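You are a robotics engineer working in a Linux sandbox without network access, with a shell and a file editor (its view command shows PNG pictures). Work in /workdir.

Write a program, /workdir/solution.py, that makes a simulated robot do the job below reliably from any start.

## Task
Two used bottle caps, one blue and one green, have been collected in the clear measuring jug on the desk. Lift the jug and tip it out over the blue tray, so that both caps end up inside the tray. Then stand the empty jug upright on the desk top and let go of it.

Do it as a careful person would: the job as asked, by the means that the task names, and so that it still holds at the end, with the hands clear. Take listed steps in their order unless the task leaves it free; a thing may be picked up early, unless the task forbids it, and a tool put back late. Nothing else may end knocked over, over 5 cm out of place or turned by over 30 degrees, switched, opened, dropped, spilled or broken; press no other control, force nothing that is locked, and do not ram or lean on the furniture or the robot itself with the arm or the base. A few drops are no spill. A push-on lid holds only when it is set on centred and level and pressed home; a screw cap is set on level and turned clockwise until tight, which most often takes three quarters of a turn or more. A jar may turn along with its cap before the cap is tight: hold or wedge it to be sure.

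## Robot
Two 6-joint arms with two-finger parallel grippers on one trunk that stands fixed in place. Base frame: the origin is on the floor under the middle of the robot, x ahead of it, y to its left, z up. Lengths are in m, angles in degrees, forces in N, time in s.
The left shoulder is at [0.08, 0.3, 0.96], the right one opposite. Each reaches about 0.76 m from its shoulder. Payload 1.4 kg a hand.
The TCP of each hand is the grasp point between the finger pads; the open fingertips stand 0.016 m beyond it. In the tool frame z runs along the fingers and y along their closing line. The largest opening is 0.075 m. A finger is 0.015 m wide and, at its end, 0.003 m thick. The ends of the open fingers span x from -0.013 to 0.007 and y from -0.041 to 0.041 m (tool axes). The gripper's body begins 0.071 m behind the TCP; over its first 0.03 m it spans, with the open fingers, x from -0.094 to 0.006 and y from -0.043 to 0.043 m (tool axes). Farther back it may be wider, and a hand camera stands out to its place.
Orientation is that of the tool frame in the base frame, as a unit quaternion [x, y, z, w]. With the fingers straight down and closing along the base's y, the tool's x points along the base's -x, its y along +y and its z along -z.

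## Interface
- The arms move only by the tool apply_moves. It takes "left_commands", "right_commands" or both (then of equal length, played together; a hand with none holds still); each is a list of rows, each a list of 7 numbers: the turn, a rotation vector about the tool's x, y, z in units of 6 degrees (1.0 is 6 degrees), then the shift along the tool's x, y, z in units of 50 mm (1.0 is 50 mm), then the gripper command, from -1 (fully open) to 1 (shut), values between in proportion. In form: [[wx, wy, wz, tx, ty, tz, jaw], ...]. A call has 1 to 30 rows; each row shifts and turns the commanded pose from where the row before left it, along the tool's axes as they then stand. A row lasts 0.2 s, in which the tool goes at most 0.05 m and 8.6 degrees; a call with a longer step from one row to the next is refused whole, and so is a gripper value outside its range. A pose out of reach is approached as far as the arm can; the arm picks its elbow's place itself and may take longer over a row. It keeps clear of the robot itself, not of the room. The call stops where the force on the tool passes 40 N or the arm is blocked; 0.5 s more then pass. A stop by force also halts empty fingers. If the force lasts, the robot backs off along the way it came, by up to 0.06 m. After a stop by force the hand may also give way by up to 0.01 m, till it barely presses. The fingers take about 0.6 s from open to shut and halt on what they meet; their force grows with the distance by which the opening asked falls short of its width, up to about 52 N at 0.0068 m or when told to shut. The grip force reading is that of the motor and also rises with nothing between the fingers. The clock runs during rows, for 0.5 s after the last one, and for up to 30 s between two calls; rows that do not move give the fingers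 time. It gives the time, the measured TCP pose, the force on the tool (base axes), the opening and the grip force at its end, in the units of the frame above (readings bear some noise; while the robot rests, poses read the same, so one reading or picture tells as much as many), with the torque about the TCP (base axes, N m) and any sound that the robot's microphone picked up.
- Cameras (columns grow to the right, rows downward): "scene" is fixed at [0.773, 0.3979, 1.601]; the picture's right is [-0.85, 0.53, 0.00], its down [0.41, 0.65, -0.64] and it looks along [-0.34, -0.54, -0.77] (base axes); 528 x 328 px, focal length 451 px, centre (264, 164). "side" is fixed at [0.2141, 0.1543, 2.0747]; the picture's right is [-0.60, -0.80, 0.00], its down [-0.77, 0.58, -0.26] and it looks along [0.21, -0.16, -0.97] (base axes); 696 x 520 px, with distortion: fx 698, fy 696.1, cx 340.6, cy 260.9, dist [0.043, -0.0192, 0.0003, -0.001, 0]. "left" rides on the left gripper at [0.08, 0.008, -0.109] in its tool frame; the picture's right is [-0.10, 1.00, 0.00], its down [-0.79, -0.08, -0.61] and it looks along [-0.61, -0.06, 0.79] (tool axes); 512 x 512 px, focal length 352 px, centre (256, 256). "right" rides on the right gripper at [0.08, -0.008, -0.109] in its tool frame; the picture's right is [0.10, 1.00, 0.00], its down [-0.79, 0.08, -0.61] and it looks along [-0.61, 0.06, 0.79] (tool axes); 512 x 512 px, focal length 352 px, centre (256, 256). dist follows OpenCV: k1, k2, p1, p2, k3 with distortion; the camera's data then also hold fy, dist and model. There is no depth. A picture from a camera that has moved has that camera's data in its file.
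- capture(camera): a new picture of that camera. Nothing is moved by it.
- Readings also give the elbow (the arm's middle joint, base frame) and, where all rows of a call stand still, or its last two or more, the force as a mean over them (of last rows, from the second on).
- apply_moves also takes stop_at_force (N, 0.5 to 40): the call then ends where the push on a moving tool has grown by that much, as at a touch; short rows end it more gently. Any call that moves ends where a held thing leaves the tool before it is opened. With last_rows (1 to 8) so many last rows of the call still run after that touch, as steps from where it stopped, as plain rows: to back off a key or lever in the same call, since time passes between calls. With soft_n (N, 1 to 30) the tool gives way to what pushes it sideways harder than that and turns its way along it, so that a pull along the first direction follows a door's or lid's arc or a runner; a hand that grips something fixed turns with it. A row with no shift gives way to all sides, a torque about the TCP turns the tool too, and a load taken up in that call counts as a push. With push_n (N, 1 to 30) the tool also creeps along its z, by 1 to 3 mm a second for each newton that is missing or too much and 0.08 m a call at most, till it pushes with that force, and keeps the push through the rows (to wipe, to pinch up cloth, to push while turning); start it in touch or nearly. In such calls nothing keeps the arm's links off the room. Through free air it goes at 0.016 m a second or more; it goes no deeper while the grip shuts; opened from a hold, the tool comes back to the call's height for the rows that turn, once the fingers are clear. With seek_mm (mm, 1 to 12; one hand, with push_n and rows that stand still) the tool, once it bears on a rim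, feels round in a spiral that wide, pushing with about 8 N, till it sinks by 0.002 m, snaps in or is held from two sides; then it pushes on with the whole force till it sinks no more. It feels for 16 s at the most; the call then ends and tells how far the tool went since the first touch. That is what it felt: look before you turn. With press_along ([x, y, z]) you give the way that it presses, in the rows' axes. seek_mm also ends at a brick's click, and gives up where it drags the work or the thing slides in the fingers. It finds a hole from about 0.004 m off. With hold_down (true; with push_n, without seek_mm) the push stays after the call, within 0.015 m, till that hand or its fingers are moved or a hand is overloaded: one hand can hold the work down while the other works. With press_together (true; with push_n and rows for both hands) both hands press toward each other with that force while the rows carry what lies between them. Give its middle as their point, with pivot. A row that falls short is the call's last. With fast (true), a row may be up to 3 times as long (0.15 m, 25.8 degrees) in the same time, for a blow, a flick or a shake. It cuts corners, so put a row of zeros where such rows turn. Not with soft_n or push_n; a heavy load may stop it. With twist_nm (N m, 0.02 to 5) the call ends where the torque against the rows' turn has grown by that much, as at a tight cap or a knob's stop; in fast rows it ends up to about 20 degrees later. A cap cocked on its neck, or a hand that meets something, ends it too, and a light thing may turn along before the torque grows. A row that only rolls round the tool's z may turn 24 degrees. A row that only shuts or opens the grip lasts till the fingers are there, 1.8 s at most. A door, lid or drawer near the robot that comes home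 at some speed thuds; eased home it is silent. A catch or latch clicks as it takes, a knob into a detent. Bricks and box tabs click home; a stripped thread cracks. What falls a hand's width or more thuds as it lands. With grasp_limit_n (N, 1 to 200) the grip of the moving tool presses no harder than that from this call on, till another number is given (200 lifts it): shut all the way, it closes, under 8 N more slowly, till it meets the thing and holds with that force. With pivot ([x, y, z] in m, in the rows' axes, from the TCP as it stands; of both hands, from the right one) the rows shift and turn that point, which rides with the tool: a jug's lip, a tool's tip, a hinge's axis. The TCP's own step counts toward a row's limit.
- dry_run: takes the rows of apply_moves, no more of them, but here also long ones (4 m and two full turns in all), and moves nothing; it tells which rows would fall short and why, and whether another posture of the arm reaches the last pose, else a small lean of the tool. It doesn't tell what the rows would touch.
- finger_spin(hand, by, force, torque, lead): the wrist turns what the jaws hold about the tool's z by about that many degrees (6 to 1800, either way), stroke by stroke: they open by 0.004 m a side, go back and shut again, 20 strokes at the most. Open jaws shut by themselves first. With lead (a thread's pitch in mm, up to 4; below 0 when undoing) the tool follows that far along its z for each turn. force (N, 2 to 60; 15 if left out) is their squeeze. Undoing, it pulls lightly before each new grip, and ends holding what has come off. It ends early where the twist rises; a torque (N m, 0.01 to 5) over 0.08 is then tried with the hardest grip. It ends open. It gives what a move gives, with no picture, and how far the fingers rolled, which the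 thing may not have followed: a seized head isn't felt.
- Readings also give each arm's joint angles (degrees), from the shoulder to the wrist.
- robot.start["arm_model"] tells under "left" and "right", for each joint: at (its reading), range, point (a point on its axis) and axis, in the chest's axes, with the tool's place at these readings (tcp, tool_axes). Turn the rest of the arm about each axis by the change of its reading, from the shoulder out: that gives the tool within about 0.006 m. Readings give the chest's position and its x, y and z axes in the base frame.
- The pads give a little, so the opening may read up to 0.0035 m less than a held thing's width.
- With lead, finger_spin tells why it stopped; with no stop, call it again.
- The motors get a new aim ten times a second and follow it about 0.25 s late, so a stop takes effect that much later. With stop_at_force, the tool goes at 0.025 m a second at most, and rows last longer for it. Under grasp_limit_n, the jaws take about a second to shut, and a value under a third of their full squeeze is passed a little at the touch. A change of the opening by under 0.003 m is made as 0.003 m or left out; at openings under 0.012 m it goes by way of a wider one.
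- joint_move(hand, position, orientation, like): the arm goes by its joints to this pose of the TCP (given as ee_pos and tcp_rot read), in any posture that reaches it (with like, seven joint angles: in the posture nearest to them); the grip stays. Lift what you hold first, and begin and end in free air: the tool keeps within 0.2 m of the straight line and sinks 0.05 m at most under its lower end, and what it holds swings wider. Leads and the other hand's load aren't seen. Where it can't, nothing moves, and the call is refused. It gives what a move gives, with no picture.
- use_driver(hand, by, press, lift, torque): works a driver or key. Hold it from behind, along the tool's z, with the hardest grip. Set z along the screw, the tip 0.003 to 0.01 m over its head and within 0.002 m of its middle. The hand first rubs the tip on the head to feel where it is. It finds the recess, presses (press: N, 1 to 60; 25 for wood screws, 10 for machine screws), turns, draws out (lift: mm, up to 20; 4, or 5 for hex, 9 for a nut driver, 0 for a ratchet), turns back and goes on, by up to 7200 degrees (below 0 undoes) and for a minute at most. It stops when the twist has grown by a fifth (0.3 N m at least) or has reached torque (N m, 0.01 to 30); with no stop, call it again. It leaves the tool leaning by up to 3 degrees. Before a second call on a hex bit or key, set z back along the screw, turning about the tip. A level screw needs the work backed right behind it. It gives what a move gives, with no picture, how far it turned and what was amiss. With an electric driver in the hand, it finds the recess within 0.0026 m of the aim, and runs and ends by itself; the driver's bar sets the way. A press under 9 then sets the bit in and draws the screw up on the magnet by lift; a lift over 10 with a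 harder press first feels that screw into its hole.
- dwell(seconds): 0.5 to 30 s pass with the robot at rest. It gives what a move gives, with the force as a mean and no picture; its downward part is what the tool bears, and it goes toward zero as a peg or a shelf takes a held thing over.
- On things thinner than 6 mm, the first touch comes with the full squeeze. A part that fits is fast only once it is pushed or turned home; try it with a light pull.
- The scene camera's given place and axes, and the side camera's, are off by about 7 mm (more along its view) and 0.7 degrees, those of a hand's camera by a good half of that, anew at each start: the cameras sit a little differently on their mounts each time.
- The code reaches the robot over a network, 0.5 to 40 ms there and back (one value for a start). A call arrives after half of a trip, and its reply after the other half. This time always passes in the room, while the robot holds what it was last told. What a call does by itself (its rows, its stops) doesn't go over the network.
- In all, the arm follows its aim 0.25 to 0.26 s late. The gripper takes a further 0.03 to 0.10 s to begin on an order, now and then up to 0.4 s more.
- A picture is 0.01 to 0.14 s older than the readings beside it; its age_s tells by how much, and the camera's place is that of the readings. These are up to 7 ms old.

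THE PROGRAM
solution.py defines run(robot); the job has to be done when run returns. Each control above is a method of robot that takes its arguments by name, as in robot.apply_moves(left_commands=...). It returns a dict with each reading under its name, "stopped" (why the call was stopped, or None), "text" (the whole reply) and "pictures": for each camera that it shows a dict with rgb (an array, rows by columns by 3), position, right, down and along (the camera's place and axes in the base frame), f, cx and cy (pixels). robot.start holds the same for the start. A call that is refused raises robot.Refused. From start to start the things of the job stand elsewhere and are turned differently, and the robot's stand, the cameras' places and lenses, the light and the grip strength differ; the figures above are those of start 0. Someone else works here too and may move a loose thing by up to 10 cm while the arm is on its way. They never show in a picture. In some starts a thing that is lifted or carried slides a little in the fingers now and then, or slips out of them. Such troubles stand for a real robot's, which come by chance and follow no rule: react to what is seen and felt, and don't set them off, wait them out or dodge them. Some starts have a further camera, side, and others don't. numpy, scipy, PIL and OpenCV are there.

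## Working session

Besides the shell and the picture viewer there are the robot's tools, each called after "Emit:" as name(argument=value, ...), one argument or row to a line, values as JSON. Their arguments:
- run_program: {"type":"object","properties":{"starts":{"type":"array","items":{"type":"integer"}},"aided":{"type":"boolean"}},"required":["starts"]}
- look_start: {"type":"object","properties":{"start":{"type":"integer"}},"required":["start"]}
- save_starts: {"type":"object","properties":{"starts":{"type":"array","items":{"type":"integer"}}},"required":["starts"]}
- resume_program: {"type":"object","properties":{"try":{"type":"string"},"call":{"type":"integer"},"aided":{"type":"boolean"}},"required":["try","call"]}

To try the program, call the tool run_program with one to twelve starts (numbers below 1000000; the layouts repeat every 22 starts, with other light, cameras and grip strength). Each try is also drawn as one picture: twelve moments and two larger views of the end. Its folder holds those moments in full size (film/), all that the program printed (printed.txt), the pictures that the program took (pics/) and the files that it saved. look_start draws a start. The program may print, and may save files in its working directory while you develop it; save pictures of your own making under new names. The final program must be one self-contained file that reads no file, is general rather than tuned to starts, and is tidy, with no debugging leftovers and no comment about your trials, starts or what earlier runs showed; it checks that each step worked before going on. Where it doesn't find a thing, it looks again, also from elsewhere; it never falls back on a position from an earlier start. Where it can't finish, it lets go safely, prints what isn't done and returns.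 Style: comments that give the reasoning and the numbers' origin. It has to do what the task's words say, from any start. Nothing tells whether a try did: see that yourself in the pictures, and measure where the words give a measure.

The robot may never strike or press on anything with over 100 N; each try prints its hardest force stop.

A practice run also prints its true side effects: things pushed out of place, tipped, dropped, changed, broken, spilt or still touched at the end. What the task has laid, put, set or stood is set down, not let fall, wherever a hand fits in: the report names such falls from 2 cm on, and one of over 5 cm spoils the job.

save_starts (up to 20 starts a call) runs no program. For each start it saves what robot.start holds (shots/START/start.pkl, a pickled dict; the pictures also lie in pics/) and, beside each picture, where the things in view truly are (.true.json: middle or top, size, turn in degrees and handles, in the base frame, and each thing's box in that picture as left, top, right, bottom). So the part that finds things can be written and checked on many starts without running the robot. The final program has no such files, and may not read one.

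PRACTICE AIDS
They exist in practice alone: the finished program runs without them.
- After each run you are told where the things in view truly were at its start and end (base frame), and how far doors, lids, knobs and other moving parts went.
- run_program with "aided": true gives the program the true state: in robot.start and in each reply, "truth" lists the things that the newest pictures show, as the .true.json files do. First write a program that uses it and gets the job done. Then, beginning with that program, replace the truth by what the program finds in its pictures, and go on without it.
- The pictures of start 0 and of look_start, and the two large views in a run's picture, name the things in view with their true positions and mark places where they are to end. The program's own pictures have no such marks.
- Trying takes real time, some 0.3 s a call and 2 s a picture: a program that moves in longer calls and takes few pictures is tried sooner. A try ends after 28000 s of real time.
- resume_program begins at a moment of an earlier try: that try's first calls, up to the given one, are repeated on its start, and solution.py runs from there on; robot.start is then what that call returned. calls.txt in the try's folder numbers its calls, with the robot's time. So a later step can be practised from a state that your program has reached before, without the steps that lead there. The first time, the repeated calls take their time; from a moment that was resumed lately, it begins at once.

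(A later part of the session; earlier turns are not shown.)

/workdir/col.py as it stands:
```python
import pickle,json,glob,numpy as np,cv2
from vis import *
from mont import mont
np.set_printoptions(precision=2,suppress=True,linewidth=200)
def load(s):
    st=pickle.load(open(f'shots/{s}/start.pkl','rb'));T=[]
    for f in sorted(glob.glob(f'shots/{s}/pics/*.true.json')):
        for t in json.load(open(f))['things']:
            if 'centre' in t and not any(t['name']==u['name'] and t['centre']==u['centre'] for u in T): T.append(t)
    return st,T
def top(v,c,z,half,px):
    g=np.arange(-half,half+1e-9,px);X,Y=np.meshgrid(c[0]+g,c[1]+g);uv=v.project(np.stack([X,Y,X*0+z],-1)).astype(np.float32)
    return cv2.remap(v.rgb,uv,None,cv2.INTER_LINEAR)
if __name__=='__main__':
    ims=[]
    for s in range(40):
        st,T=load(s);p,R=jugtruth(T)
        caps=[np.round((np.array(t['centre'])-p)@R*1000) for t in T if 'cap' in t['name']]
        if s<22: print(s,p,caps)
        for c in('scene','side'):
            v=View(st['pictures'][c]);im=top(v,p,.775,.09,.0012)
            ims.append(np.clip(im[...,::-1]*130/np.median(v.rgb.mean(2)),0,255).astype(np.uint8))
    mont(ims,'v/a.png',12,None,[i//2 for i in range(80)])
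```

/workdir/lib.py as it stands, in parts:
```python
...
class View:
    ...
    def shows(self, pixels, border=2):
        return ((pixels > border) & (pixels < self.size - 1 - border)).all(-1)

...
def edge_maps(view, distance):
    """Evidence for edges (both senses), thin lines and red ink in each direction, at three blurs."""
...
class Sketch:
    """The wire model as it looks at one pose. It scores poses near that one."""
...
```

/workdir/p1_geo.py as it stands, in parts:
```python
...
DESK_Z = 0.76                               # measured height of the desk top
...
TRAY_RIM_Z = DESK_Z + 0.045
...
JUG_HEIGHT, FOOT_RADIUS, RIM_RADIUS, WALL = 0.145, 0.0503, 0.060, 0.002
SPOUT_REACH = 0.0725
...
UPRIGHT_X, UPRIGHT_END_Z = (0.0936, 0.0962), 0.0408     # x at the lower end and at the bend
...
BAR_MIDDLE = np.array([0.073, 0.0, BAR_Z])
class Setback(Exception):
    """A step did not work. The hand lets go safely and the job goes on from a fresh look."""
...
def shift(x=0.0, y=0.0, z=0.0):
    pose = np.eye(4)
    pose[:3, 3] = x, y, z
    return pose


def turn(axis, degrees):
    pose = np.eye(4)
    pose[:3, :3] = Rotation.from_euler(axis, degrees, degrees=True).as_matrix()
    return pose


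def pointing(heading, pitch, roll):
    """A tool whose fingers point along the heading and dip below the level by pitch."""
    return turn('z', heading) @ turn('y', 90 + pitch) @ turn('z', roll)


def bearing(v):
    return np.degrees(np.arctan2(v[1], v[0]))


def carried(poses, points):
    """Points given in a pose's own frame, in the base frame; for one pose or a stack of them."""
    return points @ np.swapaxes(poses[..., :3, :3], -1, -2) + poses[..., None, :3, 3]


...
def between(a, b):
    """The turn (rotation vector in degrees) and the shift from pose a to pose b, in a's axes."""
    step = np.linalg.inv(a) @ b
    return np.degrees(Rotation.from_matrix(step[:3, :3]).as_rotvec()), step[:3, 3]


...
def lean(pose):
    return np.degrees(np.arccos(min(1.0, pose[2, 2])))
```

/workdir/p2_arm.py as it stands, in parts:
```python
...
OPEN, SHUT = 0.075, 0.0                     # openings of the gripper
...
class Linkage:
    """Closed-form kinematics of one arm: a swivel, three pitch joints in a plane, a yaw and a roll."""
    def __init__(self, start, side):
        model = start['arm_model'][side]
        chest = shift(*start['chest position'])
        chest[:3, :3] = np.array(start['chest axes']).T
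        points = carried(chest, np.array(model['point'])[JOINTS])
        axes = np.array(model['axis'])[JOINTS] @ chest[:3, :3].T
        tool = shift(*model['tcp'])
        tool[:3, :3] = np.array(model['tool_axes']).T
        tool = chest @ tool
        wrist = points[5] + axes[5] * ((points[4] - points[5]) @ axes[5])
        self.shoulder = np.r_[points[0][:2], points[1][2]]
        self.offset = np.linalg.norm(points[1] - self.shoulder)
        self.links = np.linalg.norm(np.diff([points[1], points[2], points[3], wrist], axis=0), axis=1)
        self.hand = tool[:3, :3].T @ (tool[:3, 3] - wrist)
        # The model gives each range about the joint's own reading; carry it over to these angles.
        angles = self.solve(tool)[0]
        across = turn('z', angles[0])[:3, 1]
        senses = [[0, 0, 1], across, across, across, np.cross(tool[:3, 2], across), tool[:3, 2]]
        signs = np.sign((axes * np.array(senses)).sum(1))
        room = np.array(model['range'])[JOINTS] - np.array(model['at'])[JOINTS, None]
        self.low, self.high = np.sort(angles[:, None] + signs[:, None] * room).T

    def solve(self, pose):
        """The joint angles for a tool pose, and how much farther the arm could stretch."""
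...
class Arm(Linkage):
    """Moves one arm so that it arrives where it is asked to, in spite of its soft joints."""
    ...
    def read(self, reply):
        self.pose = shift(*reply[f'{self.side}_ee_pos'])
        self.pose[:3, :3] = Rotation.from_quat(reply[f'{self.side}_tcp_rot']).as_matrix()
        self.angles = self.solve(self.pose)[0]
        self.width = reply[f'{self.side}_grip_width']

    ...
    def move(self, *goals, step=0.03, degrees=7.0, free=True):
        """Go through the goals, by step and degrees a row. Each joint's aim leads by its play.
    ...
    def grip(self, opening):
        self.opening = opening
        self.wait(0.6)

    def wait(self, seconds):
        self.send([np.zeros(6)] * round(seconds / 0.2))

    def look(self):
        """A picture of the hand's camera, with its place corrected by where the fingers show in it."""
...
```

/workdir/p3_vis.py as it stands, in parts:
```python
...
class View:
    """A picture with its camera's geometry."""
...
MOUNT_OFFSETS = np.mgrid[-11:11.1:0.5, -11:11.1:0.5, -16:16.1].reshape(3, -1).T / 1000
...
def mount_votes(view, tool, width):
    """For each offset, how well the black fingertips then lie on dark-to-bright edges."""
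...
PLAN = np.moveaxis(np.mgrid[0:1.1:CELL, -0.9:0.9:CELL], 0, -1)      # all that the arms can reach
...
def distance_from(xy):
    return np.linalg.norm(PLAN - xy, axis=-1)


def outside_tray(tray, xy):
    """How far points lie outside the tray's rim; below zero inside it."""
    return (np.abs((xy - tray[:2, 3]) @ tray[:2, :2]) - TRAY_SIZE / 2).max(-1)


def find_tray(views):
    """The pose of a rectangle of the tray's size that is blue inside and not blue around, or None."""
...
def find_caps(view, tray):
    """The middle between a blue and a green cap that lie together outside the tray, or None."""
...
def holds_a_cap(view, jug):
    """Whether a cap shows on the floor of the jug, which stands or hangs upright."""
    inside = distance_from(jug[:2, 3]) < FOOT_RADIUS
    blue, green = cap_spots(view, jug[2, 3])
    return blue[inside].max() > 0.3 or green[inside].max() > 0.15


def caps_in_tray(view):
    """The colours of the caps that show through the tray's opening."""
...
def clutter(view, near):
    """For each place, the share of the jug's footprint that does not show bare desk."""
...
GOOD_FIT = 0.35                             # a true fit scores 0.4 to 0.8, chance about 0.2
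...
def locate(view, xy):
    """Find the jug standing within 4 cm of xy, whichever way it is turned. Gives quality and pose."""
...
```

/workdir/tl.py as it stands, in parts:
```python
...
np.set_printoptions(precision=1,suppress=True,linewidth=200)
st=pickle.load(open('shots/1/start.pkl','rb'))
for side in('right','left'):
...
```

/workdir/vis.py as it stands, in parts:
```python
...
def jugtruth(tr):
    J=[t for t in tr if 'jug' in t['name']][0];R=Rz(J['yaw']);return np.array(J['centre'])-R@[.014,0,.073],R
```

```bash
cd /workdir && python3 - <<'E'
s=open('p2_arm.py').read()
s=s.replace("""signs[:, None] * room).T
""","""signs[:, None] * room).T
        self.low[2] = max(self.low[2], 2.0)                         # the elbow stays on its own side
""")
open('p2_arm.py','w').write(s)
E
cat > p4_job.py <<'E'
# ------------------------------------------------------------------------------------------ the job

ATTEMPTS = 6                                # fresh starts after a setback, before giving up
ROLL = 100                                  # fingers above and below the bar, the camera beside the rim
NARROW = 0.041                              # 15 mm to spare on both sides of the bar, clear of the wall
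# The way in, in the jug's frame: the TCP's place, then the fingers' heading and least pitch. The
# lower finger has to pass between the wall and the handle's upright, which leaves 3 mm on either
# side of x = 0.077, so each stop is half as far out as the one before and takes a new picture.
WAY_IN = [((0.053, -0.130, 0.185), 104, 25), ((0.073, -0.070, 0.146), 98, 10),
          ((0.077, -0.036, 0.135), 84, 0), ((0.077, -0.018, 0.135), 84, 0), ((0.077, -0.001, 0.135), 84, 0)]
MIRROR = np.diag([1.0, -1.0, 1.0, 1.0])     # the same way in from the handle's other side
# With the pads' middle on the bar the opening reads 10 to 14 mm. The fingers taper, so it reads less
# as the bar works toward their tips, where it would creep out.
FIRM_WIDTH = (0.0095, 0.0165)
SHALLOW = 0.009                             # the TCP this far short of the bar's middle is still a hold
CLEAR_Z = TRAY_RIM_Z + 0.028                # lowest point of the carried jug: the arm's errors fit under it
FULL_TIP = 125                              # caps slide once the wall slopes by 20; this makes it 39
LOOKOUTS = [(0.6, 0.0), (0.55, -0.3), (0.55, 0.3)]      # hand views of these cover the desk within reach


def overlook(arm, xy, distance=0.21, pitch=45):
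    """A pose that points at a place on the desk from high enough to pass over the jug."""
    target = np.r_[xy, DESK_Z + JUG_HEIGHT / 2]
    poses = [shift(*target) @ pointing(bearing(target - arm.shoulder), p, ROLL) @ shift(z=-distance)
             for p in sorted(range(40, 91, 5), key=lambda p: abs(p - pitch))]
    return max(poses, key=lambda pose: min(arm.margin(pose), 4))


def way_in(arm, jug, mirrored):
    """The stops in the jug's frame, each pitched no more than the wrist needs, and their margin."""
    stops, margins = [], []
    for place, heading, least in WAY_IN:
        poses = [shift(*place) @ pointing(heading, pitch, ROLL) for pitch in range(least, least + 24, 2)]
        if mirrored:
            poses = [MIRROR @ pose @ MIRROR for pose in poses]
        stops.append(max(poses, key=lambda pose: min(arm.margin(jug @ pose), 3)))
        margins.append(arm.margin(jug @ stops[-1]))
    return stops, min(margins[2:])


def tipped(tray, heading, aside, tip):
    """The jug tipped over the tray, toward a side of its mouth that lies by aside off the spout."""
    lowest = turn('z', aside)
    pose = turn('z', heading) @ lowest @ turn('y', -tip) @ np.linalg.inv(lowest)
    lip, heel = carried(pose @ lowest, np.array([[-SPOUT_REACH, 0, JUG_HEIGHT], [-FOOT_RADIUS, 0, 0]]))
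    # The caps fly on by some 3 cm, so the lip stays that far short of the tray's middle.
    over = tray[:2, 3] + 0.03 * turn('z', heading + aside)[:2, 0]
    return shift(*(over - lip[:2]), CLEAR_Z - min(lip[2], heel[2])) @ pose


def plan_pour(arm, tray, grip):
    """The heading and side that keep the joints farthest from their limits, and that margin."""
    def margin(heading, aside):
        return arm.margin(*(tipped(tray, heading, aside, tip) @ grip for tip in np.linspace(0, FULL_TIP, 6)))

    # Over the spout is best: beside it, the jug's weight pulls partly along the fingers.
    for aside in (0, -10, 10, -20, 20):
        best, heading = max((margin(heading, aside), heading) for heading in range(0, 360, 5))
        if best > 3:
            return heading, aside
    raise Setback('the tray is out of reach for pouring')


class Job:
    def __init__(self, robot):
        self.robot = robot
        self.right, self.left = Arm(robot, 'right'), Arm(robot, 'left')
        self.arm = self.right
        self.jug = None                     # where it stood when last seen, in this run
        self.tray = None
        self.grip = None                    # the tool's pose in the jug's frame, while the jug is held
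        self.stops = []                     # the way in as far as it has been gone, to back out along
        self.desk_views = []
        self.poured = False

    # -- looking

    def fixed_views(self):
        return [View(self.robot.capture(camera=name)['pictures'][name])
                for name in ('scene', 'side') if name in self.robot.start['pictures']]

    def park(self, arm):
        """Up and outward, away from the work and out of the fixed cameras' way."""
        outward = 35 * np.sign(arm.shoulder[1])
        raised = shift(z=0.07) @ arm.home
        if arm.pose[2, 3] < raised[2, 3] - 0.02:
            arm.move(shift(z=raised[2, 3] - arm.pose[2, 3]) @ arm.pose)
        arm.move(shift(*arm.shoulder) @ turn('z', outward) @ shift(*-arm.shoulder) @ raised, step=0.04)

    def use(self, arm):
        if arm is not self.arm:
            self.park(self.arm)
            self.arm = arm

    def look_at(self, xy, **how):
        """A hand picture of a place, by the arm in use unless only the other one reaches it."""
        arms = (self.arm, self.left if self.arm is self.right else self.right)
        self.use(max(arms, key=lambda arm: min(arm.margin(overlook(arm, xy, **how)), 0)))
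        goal = overlook(self.arm, xy, **how)
        rise = max(0.0, min(goal[2, 3], DESK_Z + JUG_HEIGHT + 0.05) - self.arm.pose[2, 3])
        self.arm.opening = OPEN
        self.arm.move(shift(z=rise) @ self.arm.pose, goal, step=0.04)
        return self.arm.look()

    def survey(self):
        """Find the tray and the jug. Tells whether there is a cap in the jug."""
        views = self.fixed_views()
        self.desk_views += views
        self.tray = find_tray(views)
        for xy in LOOKOUTS:
            if self.tray is None:
                self.tray = find_tray([self.look_at(xy, distance=0.32)])
        if self.tray is None:
            raise Setback('the tray is not to be seen')
        for xy in self.places_for_jug(views):
            view = self.look_at(xy)
            caps = find_caps(view, self.tray)
            if caps is not None and np.linalg.norm(caps - xy) > 0.06:       # it was moved meanwhile
                xy, view = caps, self.look_at(caps)
                caps = find_caps(view, self.tray)
            # Without caps to give it away, it may stand anywhere in the 10 cm around.
            guesses = [xy] + [xy + 0.07 * turn('z', a)[:2, 0] for a in range(0, 360, 60)]
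            for guess in guesses if caps is None else [caps]:
                quality, jug = locate(view, guess)
                if quality > GOOD_FIT and lean(jug) < 15:
                    self.jug = jug
                    return holds_a_cap(view, jug)
        raise Setback('the jug is not to be seen standing on the desk')

    def places_for_jug(self, views):
        """Places worth a close look, the likeliest first."""
        pairs = [xy for xy in (find_caps(view, self.tray) for view in views) if xy is not None]
        last_seen = [] if self.jug is None else [self.jug[:2, 3]]
        yield from last_seen + pairs if self.poured else pairs + last_seen
        for xy in LOOKOUTS:
            caps = find_caps(self.look_at(xy, distance=0.32), self.tray)
            if caps is not None:
                yield caps

    # -- taking hold

    def take(self):
        """Steer the fingers onto the handle's top bar, shut them and lift the jug."""
        def ease(choice):
            return min(way_in(choice[0], self.jug, choice[1])[1], 3)

        arm, mirrored = max(((arm, mirrored) for arm in (self.arm, self.right, self.left)
                             for mirrored in (False, True)), key=ease)
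        if ease((arm, mirrored)) < -2:
            raise Setback("the jug's handle is out of reach")
        if arm is not self.arm:
            self.use(arm)
            self.jug = locate(self.look_at(self.jug[:2, 3]), self.jug[:2, 3])[1]
        stops = way_in(arm, self.jug, mirrored)[0]
        plan_pour(arm, self.tray, stops[-1])                # no use lifting what cannot be poured
        for k, stop in enumerate(stops):
            arm.opening = OPEN if k == 0 else NARROW
            self.stops.append(stop)
            for _ in range(3):
                arm.move(self.jug @ stop, step=(0.03, 0.02, 0.012, 0.006, 0.006)[k])
                self.follow(*((0.009, 2.5) if k == 0 else (0.004, 1.5)))
                miss = (np.linalg.inv(self.jug) @ arm.pose - stop)[:3, 3]
                if k < 2 or (np.abs(miss) < (0.004, 0.005, 0.007)).all():
                    break
        self.empty_sag = arm.sag
        self.stand = self.jug
        self.grip = np.linalg.inv(self.jug) @ arm.pose
        arm.grip(SHUT)
        self.check_hold(look=True)
        # The first 4 cm mostly take up the arm's sag; a bad hold shows before the jug is high.
        self.carry(shift(z=0.035) @ self.stand, step=0.015)
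        self.check_hold(look=True)
        self.carry(shift(z=CLEAR_Z + 0.01 - DESK_Z) @ self.stand, step=0.02)
        self.check_hold()

    def follow(self, metres, degrees):
        """Fit the standing jug anew in the hand's picture."""
        view = self.arm.look()
        quality, jug = track(view, self.jug, metres, degrees)
        if quality < GOOD_FIT:
            quality, jug = track(view, self.jug, 2.5 * metres, 2 * degrees)
        if quality < GOOD_FIT:
            raise Setback('the jug is not where it was')
        self.jug = jug

    def see_grip(self):
        """Update how the jug sits in the fingers, if the picture shows it well enough."""
        quality, jug = track(self.arm.look(), self.held_jug(), 0.005, 4)
        if quality > GOOD_FIT:
            self.grip = np.linalg.inv(jug) @ self.arm.pose

    def held_jug(self):
        return self.arm.pose @ np.linalg.inv(self.grip)

    def check_hold(self, look=False):
        if not FIRM_WIDTH[0] < self.arm.width < FIRM_WIDTH[1]:
            raise Setback(f'the hold on the handle is not firm (opening {1000 * self.arm.width:.1f} mm)')
        if look:
            self.see_grip()
            if self.grip[1, 3] * np.sign(self.grip[1, 2]) < -SHALLOW:
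                raise Setback('the handle sits too near the fingertips')

    def carry(self, *jugs, **how):
        self.arm.move(*(jug @ self.grip for jug in jugs), **how)

    # -- pouring

    def pour(self):
        """Carry the jug over the tray, wherever that is by now, and tip it out."""
        for _ in range(3):
            heading, aside = plan_pour(self.arm, self.tray, self.grip)
            self.carry(shift(z=0.01) @ tipped(self.tray, heading, aside, 0))
            self.check_hold()
            views = self.fixed_views()
            planned, self.tray = self.tray, find_tray(views)
            if self.tray is None:           # hidden by the arm, or moved out of the pictures
                self.tray = planned
            if np.linalg.norm(self.tray[:2, 3] - planned[:2, 3]) < 0.025:
                break
        else:
            raise Setback('the tray does not stay in its place')
        self.desk_views += views
        self.tipping = (planned, heading, aside)
        # Slowly past the level, so that the caps drop from the lip instead of being thrown.
        for tip, degrees in ((45, 7), (85, 7), (FULL_TIP, 2.5)):
            self.tip_to(tip, degrees)
            self.check_hold()
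        self.arm.wait(1.0)
        self.poured = True
        self.tip_to(0, 7)

    def tip_to(self, tip, degrees):
        now = lean(self.held_jug())
        tips = np.linspace(now, tip, 2 + int(abs(tip - now) / 14))[1:]
        self.carry(*(tipped(*self.tipping, t) for t in tips), degrees=degrees)

    # -- setting down

    def free_place(self):
        """A pose for the jug near where it stood: on bare desk, off the tray and within reach."""
        here = self.stand[:2, 3]
        cost = np.min([clutter(view, here) for view in self.desk_views[-4:]], axis=0)
        # A crumb of 1 square cm is 0.7 % of the footprint; that is worth going 10 cm for.
        cost += 0.07 * distance_from(here)
        for point, room in ((0, RIM_RADIUS + 0.03), (UPRIGHT_X[0], 0.04)):
            cost += 10 * np.maximum(room - outside_tray(self.tray, PLAN + point * self.stand[:2, 0]), 0)
        coarse = np.s_[::3, ::3]
        for xy in PLAN[coarse].reshape(-1, 2)[np.argsort(cost[coarse], axis=None)[:400]]:
            place = shift(*(xy - here)) @ self.stand
            if self.arm.margin(place @ self.grip, shift(z=0.08) @ place @ self.grip) > 1:
                return place
        return self.stand

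    def hover(self, place):
        """Bring the jug upright over a place, passing high enough over the tray."""
        self.carry(shift(z=CLEAR_Z + 0.01 - DESK_Z) @ place)

    def set_down(self, place):
        """Lower the jug until the desk bears it, and open the fingers."""
        arm = self.arm
        self.see_grip()
        self.carry(shift(z=0.02) @ place, step=0.015)
        self.carry(place, step=0.005, free=False)
        # Hand the weight over to the desk, then ask for 8 mm more at a time until the hand stays put.
        arm.sag = self.empty_sag
        for _ in range(6):
            before = arm.pose[2, 3]
            place = shift(z=-0.008) @ place
            self.carry(place, step=0.004, free=False)
            if before - arm.pose[2, 3] < 0.003:
                break
        self.jug, self.grip = self.held_jug(), None
        arm.grip(NARROW)

    def back_out(self):
        """Leave the handle the way the hand came."""
        stops, self.stops = self.stops[::-1], []
        if len(stops) > 2:
            quality, jug = track(self.arm.look(), self.jug, 0.005, 4)
            if quality > GOOD_FIT:
                self.jug = jug
            self.arm.move(*(self.jug @ stop for stop in stops[1:-2]), step=0.008)
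        if stops:
            self.arm.move(*(self.jug @ stop for stop in stops[-2:]), step=0.02)

    def let_go(self):
        """After a setback: put down what is held, and get the hand clear."""
        if self.grip is not None and self.arm.width < 0.003:        # it has slipped out
            self.jug, self.grip, self.stops = self.held_jug(), None, []
            self.arm.sag = self.empty_sag
            self.arm.grip(NARROW)
            self.arm.move(shift(z=0.04) @ self.arm.pose @ shift(z=-0.06), step=0.015)
        if self.grip is not None:
            if lean(self.held_jug()) > 25:
                self.tip_to(0, 7)
            place = self.stand
            if np.linalg.norm(self.held_jug()[:2, 3] - place[:2, 3]) > 0.04:
                place = self.free_place()
                self.hover(place)
            self.set_down(place)
        self.back_out()

    # -- the whole

    def empty_jug(self):
        self.take()
        for _ in range(2):
            self.pour()
            place = self.free_place()
            self.hover(place)
            if not any(holds_a_cap(view, self.held_jug()) for view in self.fixed_views()):
                break
            self.check_hold(look=True)
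        self.set_down(place)
        self.back_out()

    def missing_caps(self):
        """The caps that no camera shows in the tray; the hand looks only if the fixed ones fail."""
        missing = {'blue', 'green'}
        self.park(self.arm)
        for view in self.fixed_views():
            missing -= caps_in_tray(view)
        if missing:
            missing -= caps_in_tray(self.look_at(self.tray[:2, 3], pitch=70))
        return sorted(missing)

    def work(self):
        """Returns what is left undone. Each round begins with a look, which checks the one before."""
        trouble = None
        for _ in range(ATTEMPTS):
            try:
                self.let_go()
                has_caps = self.survey()
                if self.poured and not has_caps and outside_tray(self.tray, self.jug[:2, 3]) > 0:
                    return [f'the {colour} cap is not seen in the tray' for colour in self.missing_caps()]
                trouble = 'the jug was not seen empty on the desk after the last pour'
                self.empty_jug()
            except Setback as setback:
                trouble = str(setback)
                print(f'Setback: {trouble}.')
        return [trouble] + ([] if self.poured else ['the caps are not poured out'])


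def run(robot):
    job = Job(robot)
    undone = []
    try:
        job.park(job.left)
        undone = job.work()
        job.let_go()
        job.park(job.arm)
    except (Setback, robot.Refused) as trouble:
        undone.append(f'the hand could not be taken clear: {trouble}')
    print('Not done: ' + '; '.join(undone) + '.' if undone else
          'Done: both caps are in the tray and the empty jug stands on the desk.')
E
cat > dev.py <<'E'


# ======== DEV ONLY
import pickle as _pk,traceback as _tb,builtins as _bi,sys as _sys
np.set_printoptions(precision=1,suppress=True,linewidth=200)
_LOG=open('trace.txt','w');_REC=[];_S={}
def _p(*a): _LOG.write(f"{_S.get('t',0):6.1f} "+' '.join(map(str,a))+'\n');_LOG.flush()
def print(*a): _p('PRINT',*a);_bi.print(*a)
def _who(n=2):
    f=_sys._getframe(n);o=[]
    while f and len(o)<3:
        if f.f_code.co_name[0] not in '_<': o.append(f.f_code.co_name)
        f=f.f_back
    return '<'.join(o)
def _T(T): return f"{T[:3,3]*1000} h{bearing(T[:3,0]):.0f} l{lean(T):.1f}"
class _Proxy:
    def __init__(s,r): s.r=r;s.start=r.start;s.Refused=r.Refused;s.n=0
    def _note(s,rep):
        s.n+=1;_S['t']=rep.get('t',_S.get('t',0));_S['n']=s.n
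        h=[l for l in rep['text'].split('\n') if 'heard' in l]
        if h or rep.get('stopped'): _p('   !!',h,rep.get('stopped'))
        if 'truth' in rep: _S['truth']=rep['truth']
        return rep
    def apply_moves(s,**k): return s._note(s.r.apply_moves(**k))
    def capture(s,camera):
        rep=s._note(s.r.capture(camera=camera));j=_S['job']
        _REC.append(dict(n=s.n,t=_S['t'],who=_who(),cam=camera,pic=rep['pictures'][camera],truth=rep.get('truth'),pose=j.arm.pose,w=j.arm.width,jug=j.jug,grip=j.grip,tray=j.tray))
        if 'truth' in rep: _p('   truth',camera,[(t['name'][-4:],t['centre'],t['yaw'],t['tilt']) for t in rep['truth'] if any(k in t['name'] for k in('jug','tray','cap'))])
        return rep
_move=Arm.move
def _mv(s,*g,**k):
    try: _move(s,*g,**k)
    finally: _p(f"#{_S.get('n')} move",_who(),s.side[0],g[-1][:3,3]*1000,'err',(s.pose-g[-1])[:3,3]*1000,between(g[-1],s.pose)[0],'sag',s.sag,f'm{s.margin(g[-1]):.0f} w{s.width*1000:.1f}')
Arm.move=_mv
_track=track
def track(v,g,m,d,maps=None):
    q,T=_track(v,g,m,d,maps);a=_S['job'].arm;G=np.linalg.inv(T)@a.pose
    if maps is None: _REC[-1].update(fit=T,guess=g,pos=v.position.copy(),q=q)
    _p('   track',_who(),f'q{q:.2f}',_T(T),'d',between(g,T)[0],(carried(T,BAR_MIDDLE)-carried(g,BAR_MIDDLE))[0]*1000,'TCP',G[:3,3]*1000,f'yaw{bearing(G[:3,2]):.0f} pit{-np.degrees(np.arcsin(G[2,2])):.0f} roll{np.degrees(np.arctan2(G[2,1],-G[2,0])):.0f} w{a.width*1000:.1f}',MOUNT_OFFSETS[a.mount_votes.argmax()]*1000 if a.opening==OPEN else '')
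    return q,T
def _wrap(name):
    f=globals()[name]
    def g(*a,**k):
        r=f(*a,**k);_p('   '+name,_T(r) if getattr(r,'shape',0)==(4,4) else r*1000 if isinstance(r,np.ndarray) else r);return r
    globals()[name]=g
for _n in('find_tray','find_caps','holds_a_cap','caps_in_tray','plan_pour'): _wrap(_n)
_init=Job.__init__
def _ini(s,r): _S['job']=s;_init(s,r)
Job.__init__=_ini
_run=run
def run(robot):
    try: _run(_Proxy(robot))
    except Exception: _p(_tb.format_exc());raise
    finally: _pk.dump(_REC,open('log.pkl','wb'))
E
cat > mkf.sh <<'E'
#!/bin/bash
cat p1_geo.py p2_arm.py p3_vis.py p4_job.py > lib.py
if [ "$1" = final ]; then cp lib.py solution.py; else cat lib.py dev.py $1 > solution.py; fi
python3 -m py_compile solution.py
E
chmod +x mkf.sh && ./mkf.sh && python3 - <<'E'
from lib import *
from col import load
import vis,time
np.set_printoptions(precision=1,suppress=True,linewidth=200)
for s in range(22):
    st,T=load(s);p,R=vis.jugtruth(T);J=shift(*p);J[:3,:3]=R;t=[x for x in T if 'tray' in x['name']][0];tray=shift(*t['centre'][:2],DESK_Z)@turn('z',t['yaw'])
    a=Linkage(st,'right');t0=time.time();stops,m=way_in(a,J,False);o=overlook(a,p[:2])
    try: pl=plan_pour(a,tray,stops[-1])
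    except Setback as e: pl=e
    print(s,p,[round(-np.degrees(np.arcsin(x[2,2]))) for x in stops+[o]],round(m),round(a.margin(o)),round(a.margin(shift(z=.085)@J@stops[-1])),pl,round(time.time()-t0,1))
E
```

```text
0 [0.7 0.  0.8] [25, 10, 0, 0, 0, 45] 18 22 18 (295, 0) 0.1
1 [0.7 0.  0.8] [25, 10, 0, 0, 0, 45] 18 22 18 (300, 0) 0.1
2 [0.7 0.  0.8] [25, 10, 0, 0, 0, 45] 17 21 18 (295, 0) 0.1
3 [0.8 0.  0.8] [25, 10, 0, 0, 0, 45] 9 14 11 (300, 0) 0.1
4 [0.7 0.  0.8] [25, 10, 0, 0, 0, 45] 16 22 18 (310, 0) 0.1
5 [0.8 0.  0.8] [25, 10, 0, 0, 0, 45] 9 14 11 (290, 0) 0.1
6 [0.7 0.  0.8] [25, 10, 0, 0, 0, 45] 18 22 18 (305, 0) 0.1
7 [0.7 0.  0.8] [25, 10, 0, 0, 0, 45] 17 21 18 (310, 0) 0.1
8 [ 0.5 -0.5  0.8] [25, 12, 12, 10, 8, 45] 4 26 15 (260, -10) 0.1
9 [0.7 0.  0.8] [25, 10, 0, 0, 0, 45] 18 22 18 (320, -10) 0.1
10 [0.7 0.  0.8] [25, 10, 0, 0, 0, 45] 18 22 18 (315, 0) 0.1
11 [0.7 0.  0.8] [25, 10, 0, 0, 0, 45] 18 22 18 (305, 0) 0.1
12 [0.7 0.  0.8] [25, 10, 0, 0, 0, 45] 18 22 18 (300, 0) 0.1
13 [0.7 0.  0.8] [25, 10, 0, 0, 0, 45] 16 22 18 (300, 0) 0.1
14 [0.7 0.  0.8] [25, 10, 0, 0, 0, 45] 16 22 18 (310, 0) 0.1
15 [ 0.7 -0.1  0.8] [25, 10, 0, 0, 0, 45] 18 22 18 (285, 0) 0.1
16 [ 0.7 -0.1  0.8] [25, 10, 0, 0, 0, 45] 18 22 18 (305, 0) 0.1
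17 [ 0.7 -0.1  0.8] [25, 10, 0, 0, 0, 45] 18 22 18 (305, 0) 0.1
18 [0.7 0.  0.8] [25, 10, 0, 0, 0, 45] 18 22 18 (295, 0) 0.1
19 [0.8 0.  0.8] [25, 10, 0, 0, 0, 45] 9 14 11 (290, 0) 0.1
20 [0.7 0.  0.8] [25, 10, 0, 0, 0, 45] 18 22 18 (320, 0) 0.1
21 [0.7 0.  0.8] [25, 10, 0, 0, 0, 45] 16 22 18 (315, -10) 0.1
```

Emit:
run_program(
  starts=[0],
  aided=true,
)

```text
start 0: the program ran to its end; ended at 82 s after 50 calls; force stops 0; side effects: none; picture: runs/013_start0/film.png
truly, at the start (base frame, m): measuring jug middle [0.721, -0.014, 0.833], turned -90.0 degrees; plastic tray middle [0.452, -0.026, 0.782], turned -7.0 degrees; used bottle cap middle [0.74, -0.02, 0.77], turned -90.0 degrees; used bottle cap middle [0.7, 0.02, 0.771], turned -90.0 degrees; plaster flake middle [0.659, 0.038, 0.761], turned -90.0 degrees; desk bin pedal middle [0.749, 0.52, 0.789], turned to -0.0 degrees (shut 0.0, open 10.0)
truly, at the end (base frame, m): measuring jug middle [0.751, -0.078, 0.832], turned -89.0 degrees; plastic tray middle [0.452, -0.026, 0.782], turned -7.0 degrees; used bottle cap middle [0.43, 0.047, 0.769], turned -149.0 degrees; used bottle cap middle [0.347, -0.091, 0.769], turned 19.0 degrees; kitchen scale middle [0.69, -0.67, 0.919], turned -90.0 degrees; top sink unit drawer middle [0.665, -0.743, 0.788], slid to 0.0 (shut 0.0, open 0.475); desk bin pedal middle [0.749, 0.52, 0.789], turned to -0.0 degrees (shut 0.0, open 10.0)
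truly, parts that move: desk bin pedal turns from 0 (shut) to 10 (open) degrees: -0 at the start, -0 to -0 on the way, -0 at the end; hand soap bottle pump slides from 0 (shut) to 13 (open) mm: -0 at the start, -0 to -0 on the way, -0 at the end; green spray bottle trigger turns from 0 (shut) to 20 (open) degrees: -0 at the start, -0 to -0 on the way, -0 at the end; top sink unit drawer slides from 0 (shut) to 475 (open) mm: 0 at the start, 0 to 0 on the way, 0 at the end
Done: both caps are in the tray and the empty jug stands on the desk.
```

```bash
cd /workdir && grep -v truth runs/013_start0/trace.txt | cut -c1-220
```

```text
   1.2 #1 move park<run<run l [397.7 302.6 955. ] err [-1.3  1.7  1.9] [-0.2  0.3 -0.1] sag [-0.1 -0.   0.2 -0.4 -0.1 -0. ] m13 w75.0
   2.9 #2 move park<run<run l [335.  495.8 955. ] err [-1.6 -0.9 -1.6] [ 0.1  0.7 -0.2] sag [-0.1 -0.1  0.1 -0.5 -0.1  0. ] m13 w75.0
   2.9    find_tray [450. -24. 760.] h174 l0.0
   2.9    find_caps [717.   9.]
   2.9    find_caps [721.5  -1.5]
   7.3 #5 move look_at<survey<work r [582.6 -54.2 981. ] err [ 0.2  1.  -4.2] [ 0.2  0.2 -0.1] sag [-0.  -0.2 -0.2  0.2 -0.2  0.1] m22 w75.0
   7.3    find_caps [729.    4.5]
   7.3    track locate<survey<work q0.79 [725.8   4.4 763.8] h-90 l0.7 d [-0.3 -0.7 -0.8] [-0.9  0.7  0.7] TCP [  56.3 -141.1  214.6] yaw116 pit46 roll100 w75.0 [-2.5 -2.   1. ]
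   7.3    track locate<survey<work q0.79 [725.9   4.4 763.7] h-90 l0.7 d [ -1.4   0.3 -12.2] [-15.6  -1.6  -0.1] TCP [  55.9 -141.2  214.8] yaw115 pit46 roll100 w75.0 [-2.5 -2.   1. ]
   7.3    track locate<survey<work q0.79 [726.    4.4 763.8] h-90 l0.7 d [-0.6 -0.2  9.9] [ 9.  -1.8  3. ] TCP [  56.6 -141.   214.7] yaw116 pit46 roll100 w75.0 [-2.5 -2.   1. ]
   7.3    holds_a_cap True
   7.3    plan_pour (295, 0)
  13.9 #7 move take<empty_jug<work r [594.2 -49.7 947.3] err [1.8 0.8 0.6] [-0.2 -0.2 -0. ] sag [-0.1 -0.4  0.4  0.1 -0.1  0.1] m13 w75.0
  13.9    track follow<take<empty_jug q0.74 [724.6   3.2 759.5] h-90 l0.6 d [-0.3 -0.  -0.2] [-0.7 -1.2 -4.3] TCP [  51.3 -127.8  189.2] yaw104 pit25 roll100 w75.0 [-2.5 -2.5  2. ]
  17.7 #9 move take<empty_jug<work r [653.7 -70.6 904.6] err [-1.8 -2.8  0.1] [ 0.1 -0.2  0. ] sag [ 0.   0.1 -0.5  0.2 -0.1  0.1] m15 w40.9
  17.7    track follow<take<empty_jug q0.71 [723.3  -0.3 763.2] h-90 l0.4 d [-0.2 -0.2  0.3] [-0.4 -3.1  4. ] TCP [ 72.4 -71.5 141.8] yaw98 pit10 roll100 w40.9 
  21.1 #11 move take<empty_jug<work r [687.3 -78.1 897.8] err [ 0.3 -0.6 -0.8] [ 0.2 -0.1  0. ] sag [ 0.1  0.2 -0.5 -0.1 -0.1 -0.1] m18 w40.9
  21.1    track follow<take<empty_jug q0.80 [719.6   4.5 763. ] h-90 l0.7 d [-0.   0.3 -0. ] [-3.7  4.  -0.6] TCP [ 81.6 -32.  134.9] yaw84 pit0 roll100 w40.9 
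  23.8 #13 move take<empty_jug<work r [683.6 -74.1 897.2] err [-1.7  0.4 -1.8] [ 0.  -0.  -0.1] sag [ 0.   0.1 -0.7  0.1 -0.  -0. ] m17 w40.9
  23.8    track follow<take<empty_jug q0.79 [719.9   4.5 764. ] h-90 l0.8 d [-0.   0.1 -0.1] [ 0.3 -0.2  0.8] TCP [ 76.6 -38.  132.4] yaw84 pit0 roll100 w40.9 
  26.8 #15 move take<empty_jug<work r [701.9 -74.3 897.9] err [ 0.7  0.5 -0.1] [-0.1 -0.2  0.1] sag [-0.1  0.  -0.5  0.1  0.3 -0. ] m17 w40.9
  26.8    track follow<take<empty_jug q0.73 [719.1   3.4 762.8] h-90 l0.8 d [-0.3 -0.1  0.1] [-0.1 -0.8 -0.9] TCP [ 75.7 -17.2 135.7] yaw84 pit-0 roll100 w40.9 
  29.7 #17 move take<empty_jug<work r [718.8 -75.2 896.9] err [0.8 0.5 1.7] [-0.1  0.3 -0. ] sag [-0.   0.  -0.4  0.   0.1  0. ] m17 w40.9
  29.7    track follow<take<empty_jug q0.58 [719.5   3.5 762.7] h-90 l1.1 d [-0.2  0.2 -0.1] [ 0.8 -0.4 -0.4] TCP [ 76.1  -1.  137.1] yaw84 pit-0 roll100 w40.9 
  32.8    track see_grip<check_hold<take q0.52 [718.9   0.6 763.2] h-89 l1.1 d [0.1 0.2 1.3] [ 0.1 -3.1  1.9] TCP [ 73.   -1.1 135.1] yaw83 pit-0 roll100 w12.4 
  35.5 #21 move carry<take<empty_jug r [719.5 -71.6 931.7] err [ -0.1  -0.4 -23.8] [ 3.  -0.6 -1.9] sag [ 0.  -1.3 -0.1 -1.9  0.   0.2] m17 w12.4
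  35.5    track see_grip<check_hold<take q0.50 [711.8  -0.6 771.9] h-90 l3.9 d [ 0.  -0.1 -0. ] [-0.1  0.  -0.2] TCP [ 73.1  -1.  135.3] yaw83 pit-0 roll100 w12.4 
  38.5 #23 move carry<take<empty_jug r [719.6 -71.6 979.9] err [-1.3 -0.8 -4.5] [ 0.7 -0.1 -0.8] sag [ 0.1 -1.2 -0.7 -2.1 -0.   0.6] m17 w12.4
  38.5    plan_pour (295, 0)
  40.7 #24 move carry<pour<empty_jug r [ 523.3 -183.6  978.3] err [2.8 4.4 7.8] [-1.   0.3 -1.1] sag [-0.6 -0.9  0.2 -2.5  0.5  1.2] m10 w12.4
  40.7    find_tray [450. -24. 760.] h174 l0.0
  43.1 #27 move carry<tip_to<pour r [ 508.1 -151.1 1015.9] err [-2.1 -2.1  0.2] [-0.1  0.1  1.1] sag [-0.1 -0.8 -0.1 -2.2 -0.   0.1] m17 w12.4
  44.9 #28 move carry<tip_to<pour r [471.2 -71.9 977.2] err [-1.5 -1.7 -5.9] [0.4 0.7 0.6] sag [-0.  -1.  -0.4 -2.1 -0.  -0.6] m7 w12.4
  49.0    !! ['heard: thud'] None
  49.0 #29 move carry<tip_to<pour r [429.8  16.9 957.8] err [-0.1 -0.3  1.4] [ 0.2 -0.5  0.5] sag [ 0.1 -1.  -0.5 -1.7 -0.1 -0.9] m6 w12.4
  54.6 #31 move carry<tip_to<pour r [ 523.3 -183.6  968.3] err [ 0.7 -3.1 -1.6] [-0.1 -0.2 -1.8] sag [ 0.4 -1.1 -0.4 -1.6 -0.5  0.8] m7 w12.3
  57.1 #32 move carry<hover<empty_jug r [ 747.  -138.1  979.9] err [-3.9  2.7 -4.2] [ 0.5  0.1 -0.4] sag [ 0.2 -0.7 -1.8 -1.1 -0.4  1. ] m17 w12.3
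  57.1    holds_a_cap False
  57.1    holds_a_cap False
  57.1    track see_grip<set_down<empty_jug q0.45 [741.2 -59.9 842.5] h-90 l1.5 d [-0.1  0.3  0.2] [0.  0.5 1. ] TCP [ 73.6  -1.1 134.3] yaw83 pit-0 roll99 w12.3 
  60.5 #36 move carry<set_down<empty_jug r [ 747.  -138.7  915.9] err [1.6 1.5 0.7] [ 0.4 -0.2 -0.4] sag [ 0.  -0.7 -1.4 -2.4 -0.   1.1] m18 w12.3
  62.0 #37 move carry<set_down<empty_jug r [ 747.  -138.7  895.9] err [2.  2.4 2.1] [-0.4  0.2  0.1] sag [ 0.  -0.7 -1.4 -2.4 -0.   1.1] m18 w12.3
  63.1 #38 move carry<set_down<empty_jug r [ 747.  -138.7  887.9] err [0.8 1.1 7.6] [-1.1  0.4  0.5] sag [-0.   0.  -0.4  0.   0.1  0. ] m18 w12.3
  64.8    track back_out<empty_jug<work q0.50 [750.2 -60.7 762.6] h-89 l0.7 d [-0.2 -0.6  1.3] [2.  1.8 0.5] TCP [ 74.8  -3.2 134.5] yaw82 pit-1 roll100 w41.3 
  68.0 #41 move back_out<empty_jug<work r [ 715.  -139.9  896.5] err [-0.4  1.6 -1.3] [-0.1  0.   0.2] sag [-0.1 -0.3 -0.2  0.2  0.2 -0.1] m17 w41.3
  70.0 #42 move back_out<empty_jug<work r [ 620.3 -118.3  946.2] err [-0.5 -0.1  5.3] [-0.7  0.3  0.2] sag [-0.1 -0.1 -0.3  0.7  0.1 -0.3] m18 w41.3
  70.0    find_tray [450. -24. 760.] h174 l0.0
  70.0    find_caps [322.5 -87. ]
  70.0    find_caps [ 336.  -109.5]
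  72.1 #45 move look_at<survey<work r [ 609.9 -109.4  981. ] err [-1.5  0.8 -0.2] [ 0.2 -0.  -0.1] sag [-0.1  0.1 -0.4  0.5  0.2 -0.3] m22 w75.0
  72.1    find_caps None
  72.1    track locate<survey<work q0.77 [753.  -60.9 758. ] h-89 l0.6 d [-0.2  0.7  0.9] [ 0.4 -0.6 -1.3] TCP [  44.7 -143.2  224.3] yaw108 pit46 roll100 w75.0 [-2.5 -2.   1. ]
  72.1    track locate<survey<work q0.77 [753.  -60.9 757.9] h-89 l0.6 d [-0.6  0.1 -9.8] [-12.8  -1.3  -0.4] TCP [  44.3 -143.4  224.4] yaw108 pit46 roll100 w75.0 [-2.5 -2.   1. ]
  72.1    track locate<survey<work q0.49 [757.8 -62.6 756.1] h7 l2.2 d [-0.1 -1.3  0.5] [ 0.4 -0.1 -0.8] TCP [-145.9  -31.5  229.4] yaw14 pit47 roll102 w75.0 [-2.5 -2.   1. ]
  72.1    holds_a_cap False
  80.6 #47 move park<missing_caps<work r [ 337.1 -493.3  954.4] err [-0.7  2.1 -0.4] [-0.4  0.7  0. ] sag [-0.2 -0.1 -0.3  0.2 -0.2 -0.3] m13 w75.0
  80.6    find_tray [456. -12. 760.] h174 l0.0
  80.6    caps_in_tray {'blue', 'green'}
  80.6    find_tray [450. -30. 760.] h174 l0.0
  80.6    caps_in_tray {'blue', 'green'}
  81.9 #50 move park<run<run r [ 337.1 -493.3  954.4] err [-0.2 -0.8  0.3] [ 0.  -0.6 -0.3] sag [-0.1  0.2 -0.6  0.5 -0.2 -0.1] m13 w75.0
  81.9 PRINT Done: both caps are in the tray and the empty jug stands on the desk.
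```

View /workdir/runs/013_start0/film.png

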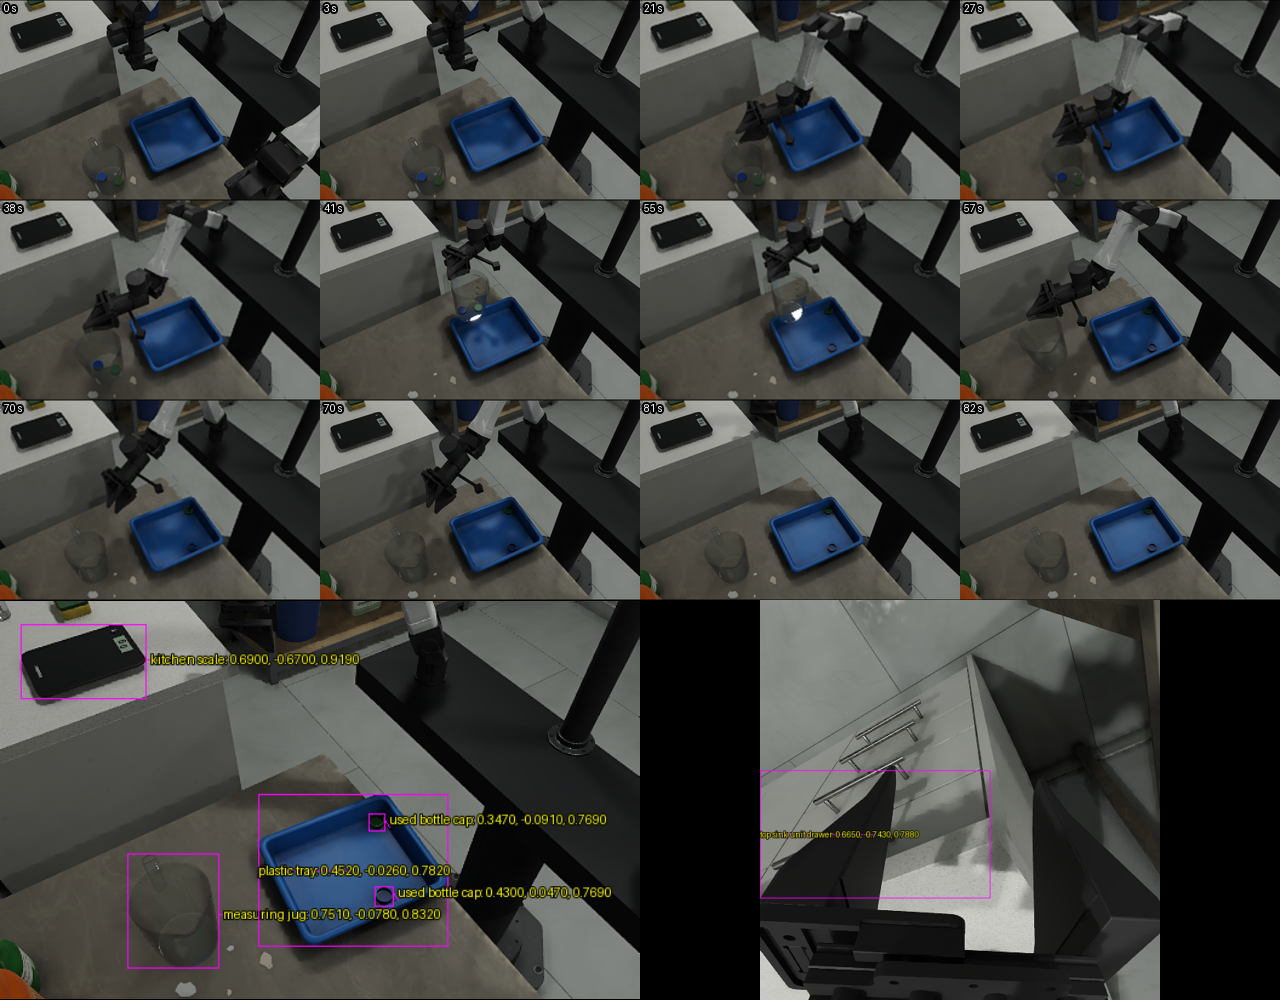

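```bash
cd /workdir && python3 - <<'E'
from lib import *
import pickle
np.set_printoptions(precision=2,suppress=True,linewidth=200)
R=pickle.load(open('runs/013_start0/log.pkl','rb'))
for e in R:
    if 'fit' in e:
        v=View(e['pic']);v.position=e['pos'];T=e['fit'];M=edge_maps(v,np.linalg.norm(carried(T,BAR_MIDDLE/2)-v.position))
        out=[]
        for J in (T,T@turn('z',10),T@turn('z',90),shift(.02,.02)@T):
            if J is not T: J=track(v,J,.002,1.,M)[1]
            out.append(np.array([Sketch(v,M,J,[p]).quality() for p in(body_lines,handle_lines)]))
        print(e['who'],[int(v.shows(Sketch(v,M,T,[p]).pixels).sum()) for p in(body_lines,handle_lines)],*out)
st=pickle.load(open('shots/1/start.pkl','rb'));a=Linkage(st,'left')
for r in(.22,.27,.3):
  for z in(1.0,1.05,1.1):
    for p in(45,60,75):
        T=shift(*a.shoulder[:2],z)@turn('z',35)@shift(r)@pointing(0,p,0);print(r,z,p,round(a.margin(T)),end=' | ')
    print()
print(a.shoulder,a.links,a.hand)
E
```

```text
look<follow<take [120, 110] [0.69 0.81] [0.69 0.31] [0.65 0.03] [0.32 0.27]
look<follow<take [68, 73] [0.63 0.8 ] [0.66 0.18] [0.64 0.22] [0.32 0.08]
look<follow<take [47, 64] [0.57 0.85] [0.65 0.06] [ 0.59 -0.04] [0.21 0.36]
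look<follow<take [51, 66] [0.6  0.85] [0.62 0.14] [ 0.65 -0.02] [0.3  0.37]
look<follow<take [46, 66] [0.62 0.67] [0.55 0.41] [0.56 0.08] [0.3  0.26]
look<follow<take [44, 65] [0.53 0.49] [0.55 0.26] [0.48 0.08] [0.3  0.24]
look<see_grip<check_hold [45, 67] [0.54 0.37] [0.5  0.28] [0.49 0.13] [0.22 0.32]
look<see_grip<check_hold [45, 67] [0.54 0.34] [0.49 0.23] [0.46 0.03] [0.33 0.32]
look<see_grip<set_down [44, 67] [0.51 0.29] [0.51 0.25] [0.44 0.05] [0.27 0.2 ]
look<back_out<empty_jug [44, 67] [0.5  0.37] [0.49 0.27] [0.44 0.02] [0.25 0.23]
0.22 1.0 45 39 | 0.22 1.0 60 32 | 0.22 1.0 75 20 | 
0.22 1.05 45 35 | 0.22 1.05 60 22 | 0.22 1.05 75 9 | 
0.22 1.1 45 26 | 0.22 1.1 60 12 | 0.22 1.1 75 -2 | 
0.27 1.0 45 43 | 0.27 1.0 60 37 | 0.27 1.0 75 22 | 
0.27 1.05 45 42 | 0.27 1.05 60 26 | 0.27 1.05 75 11 | 
0.27 1.1 45 32 | 0.27 1.1 60 15 | 0.27 1.1 75 -2 | 
0.3 1.0 45 47 | 0.3 1.0 60 39 | 0.3 1.0 75 22 | 
0.3 1.05 45 46 | 0.3 1.05 60 28 | 0.3 1.05 75 11 | 
0.3 1.1 45 35 | 0.3 1.1 60 16 | 0.3 1.1 75 -2 | 
[0.06 0.3  0.96] [0.26 0.25 0.07] [0.04 0.   0.17]
```

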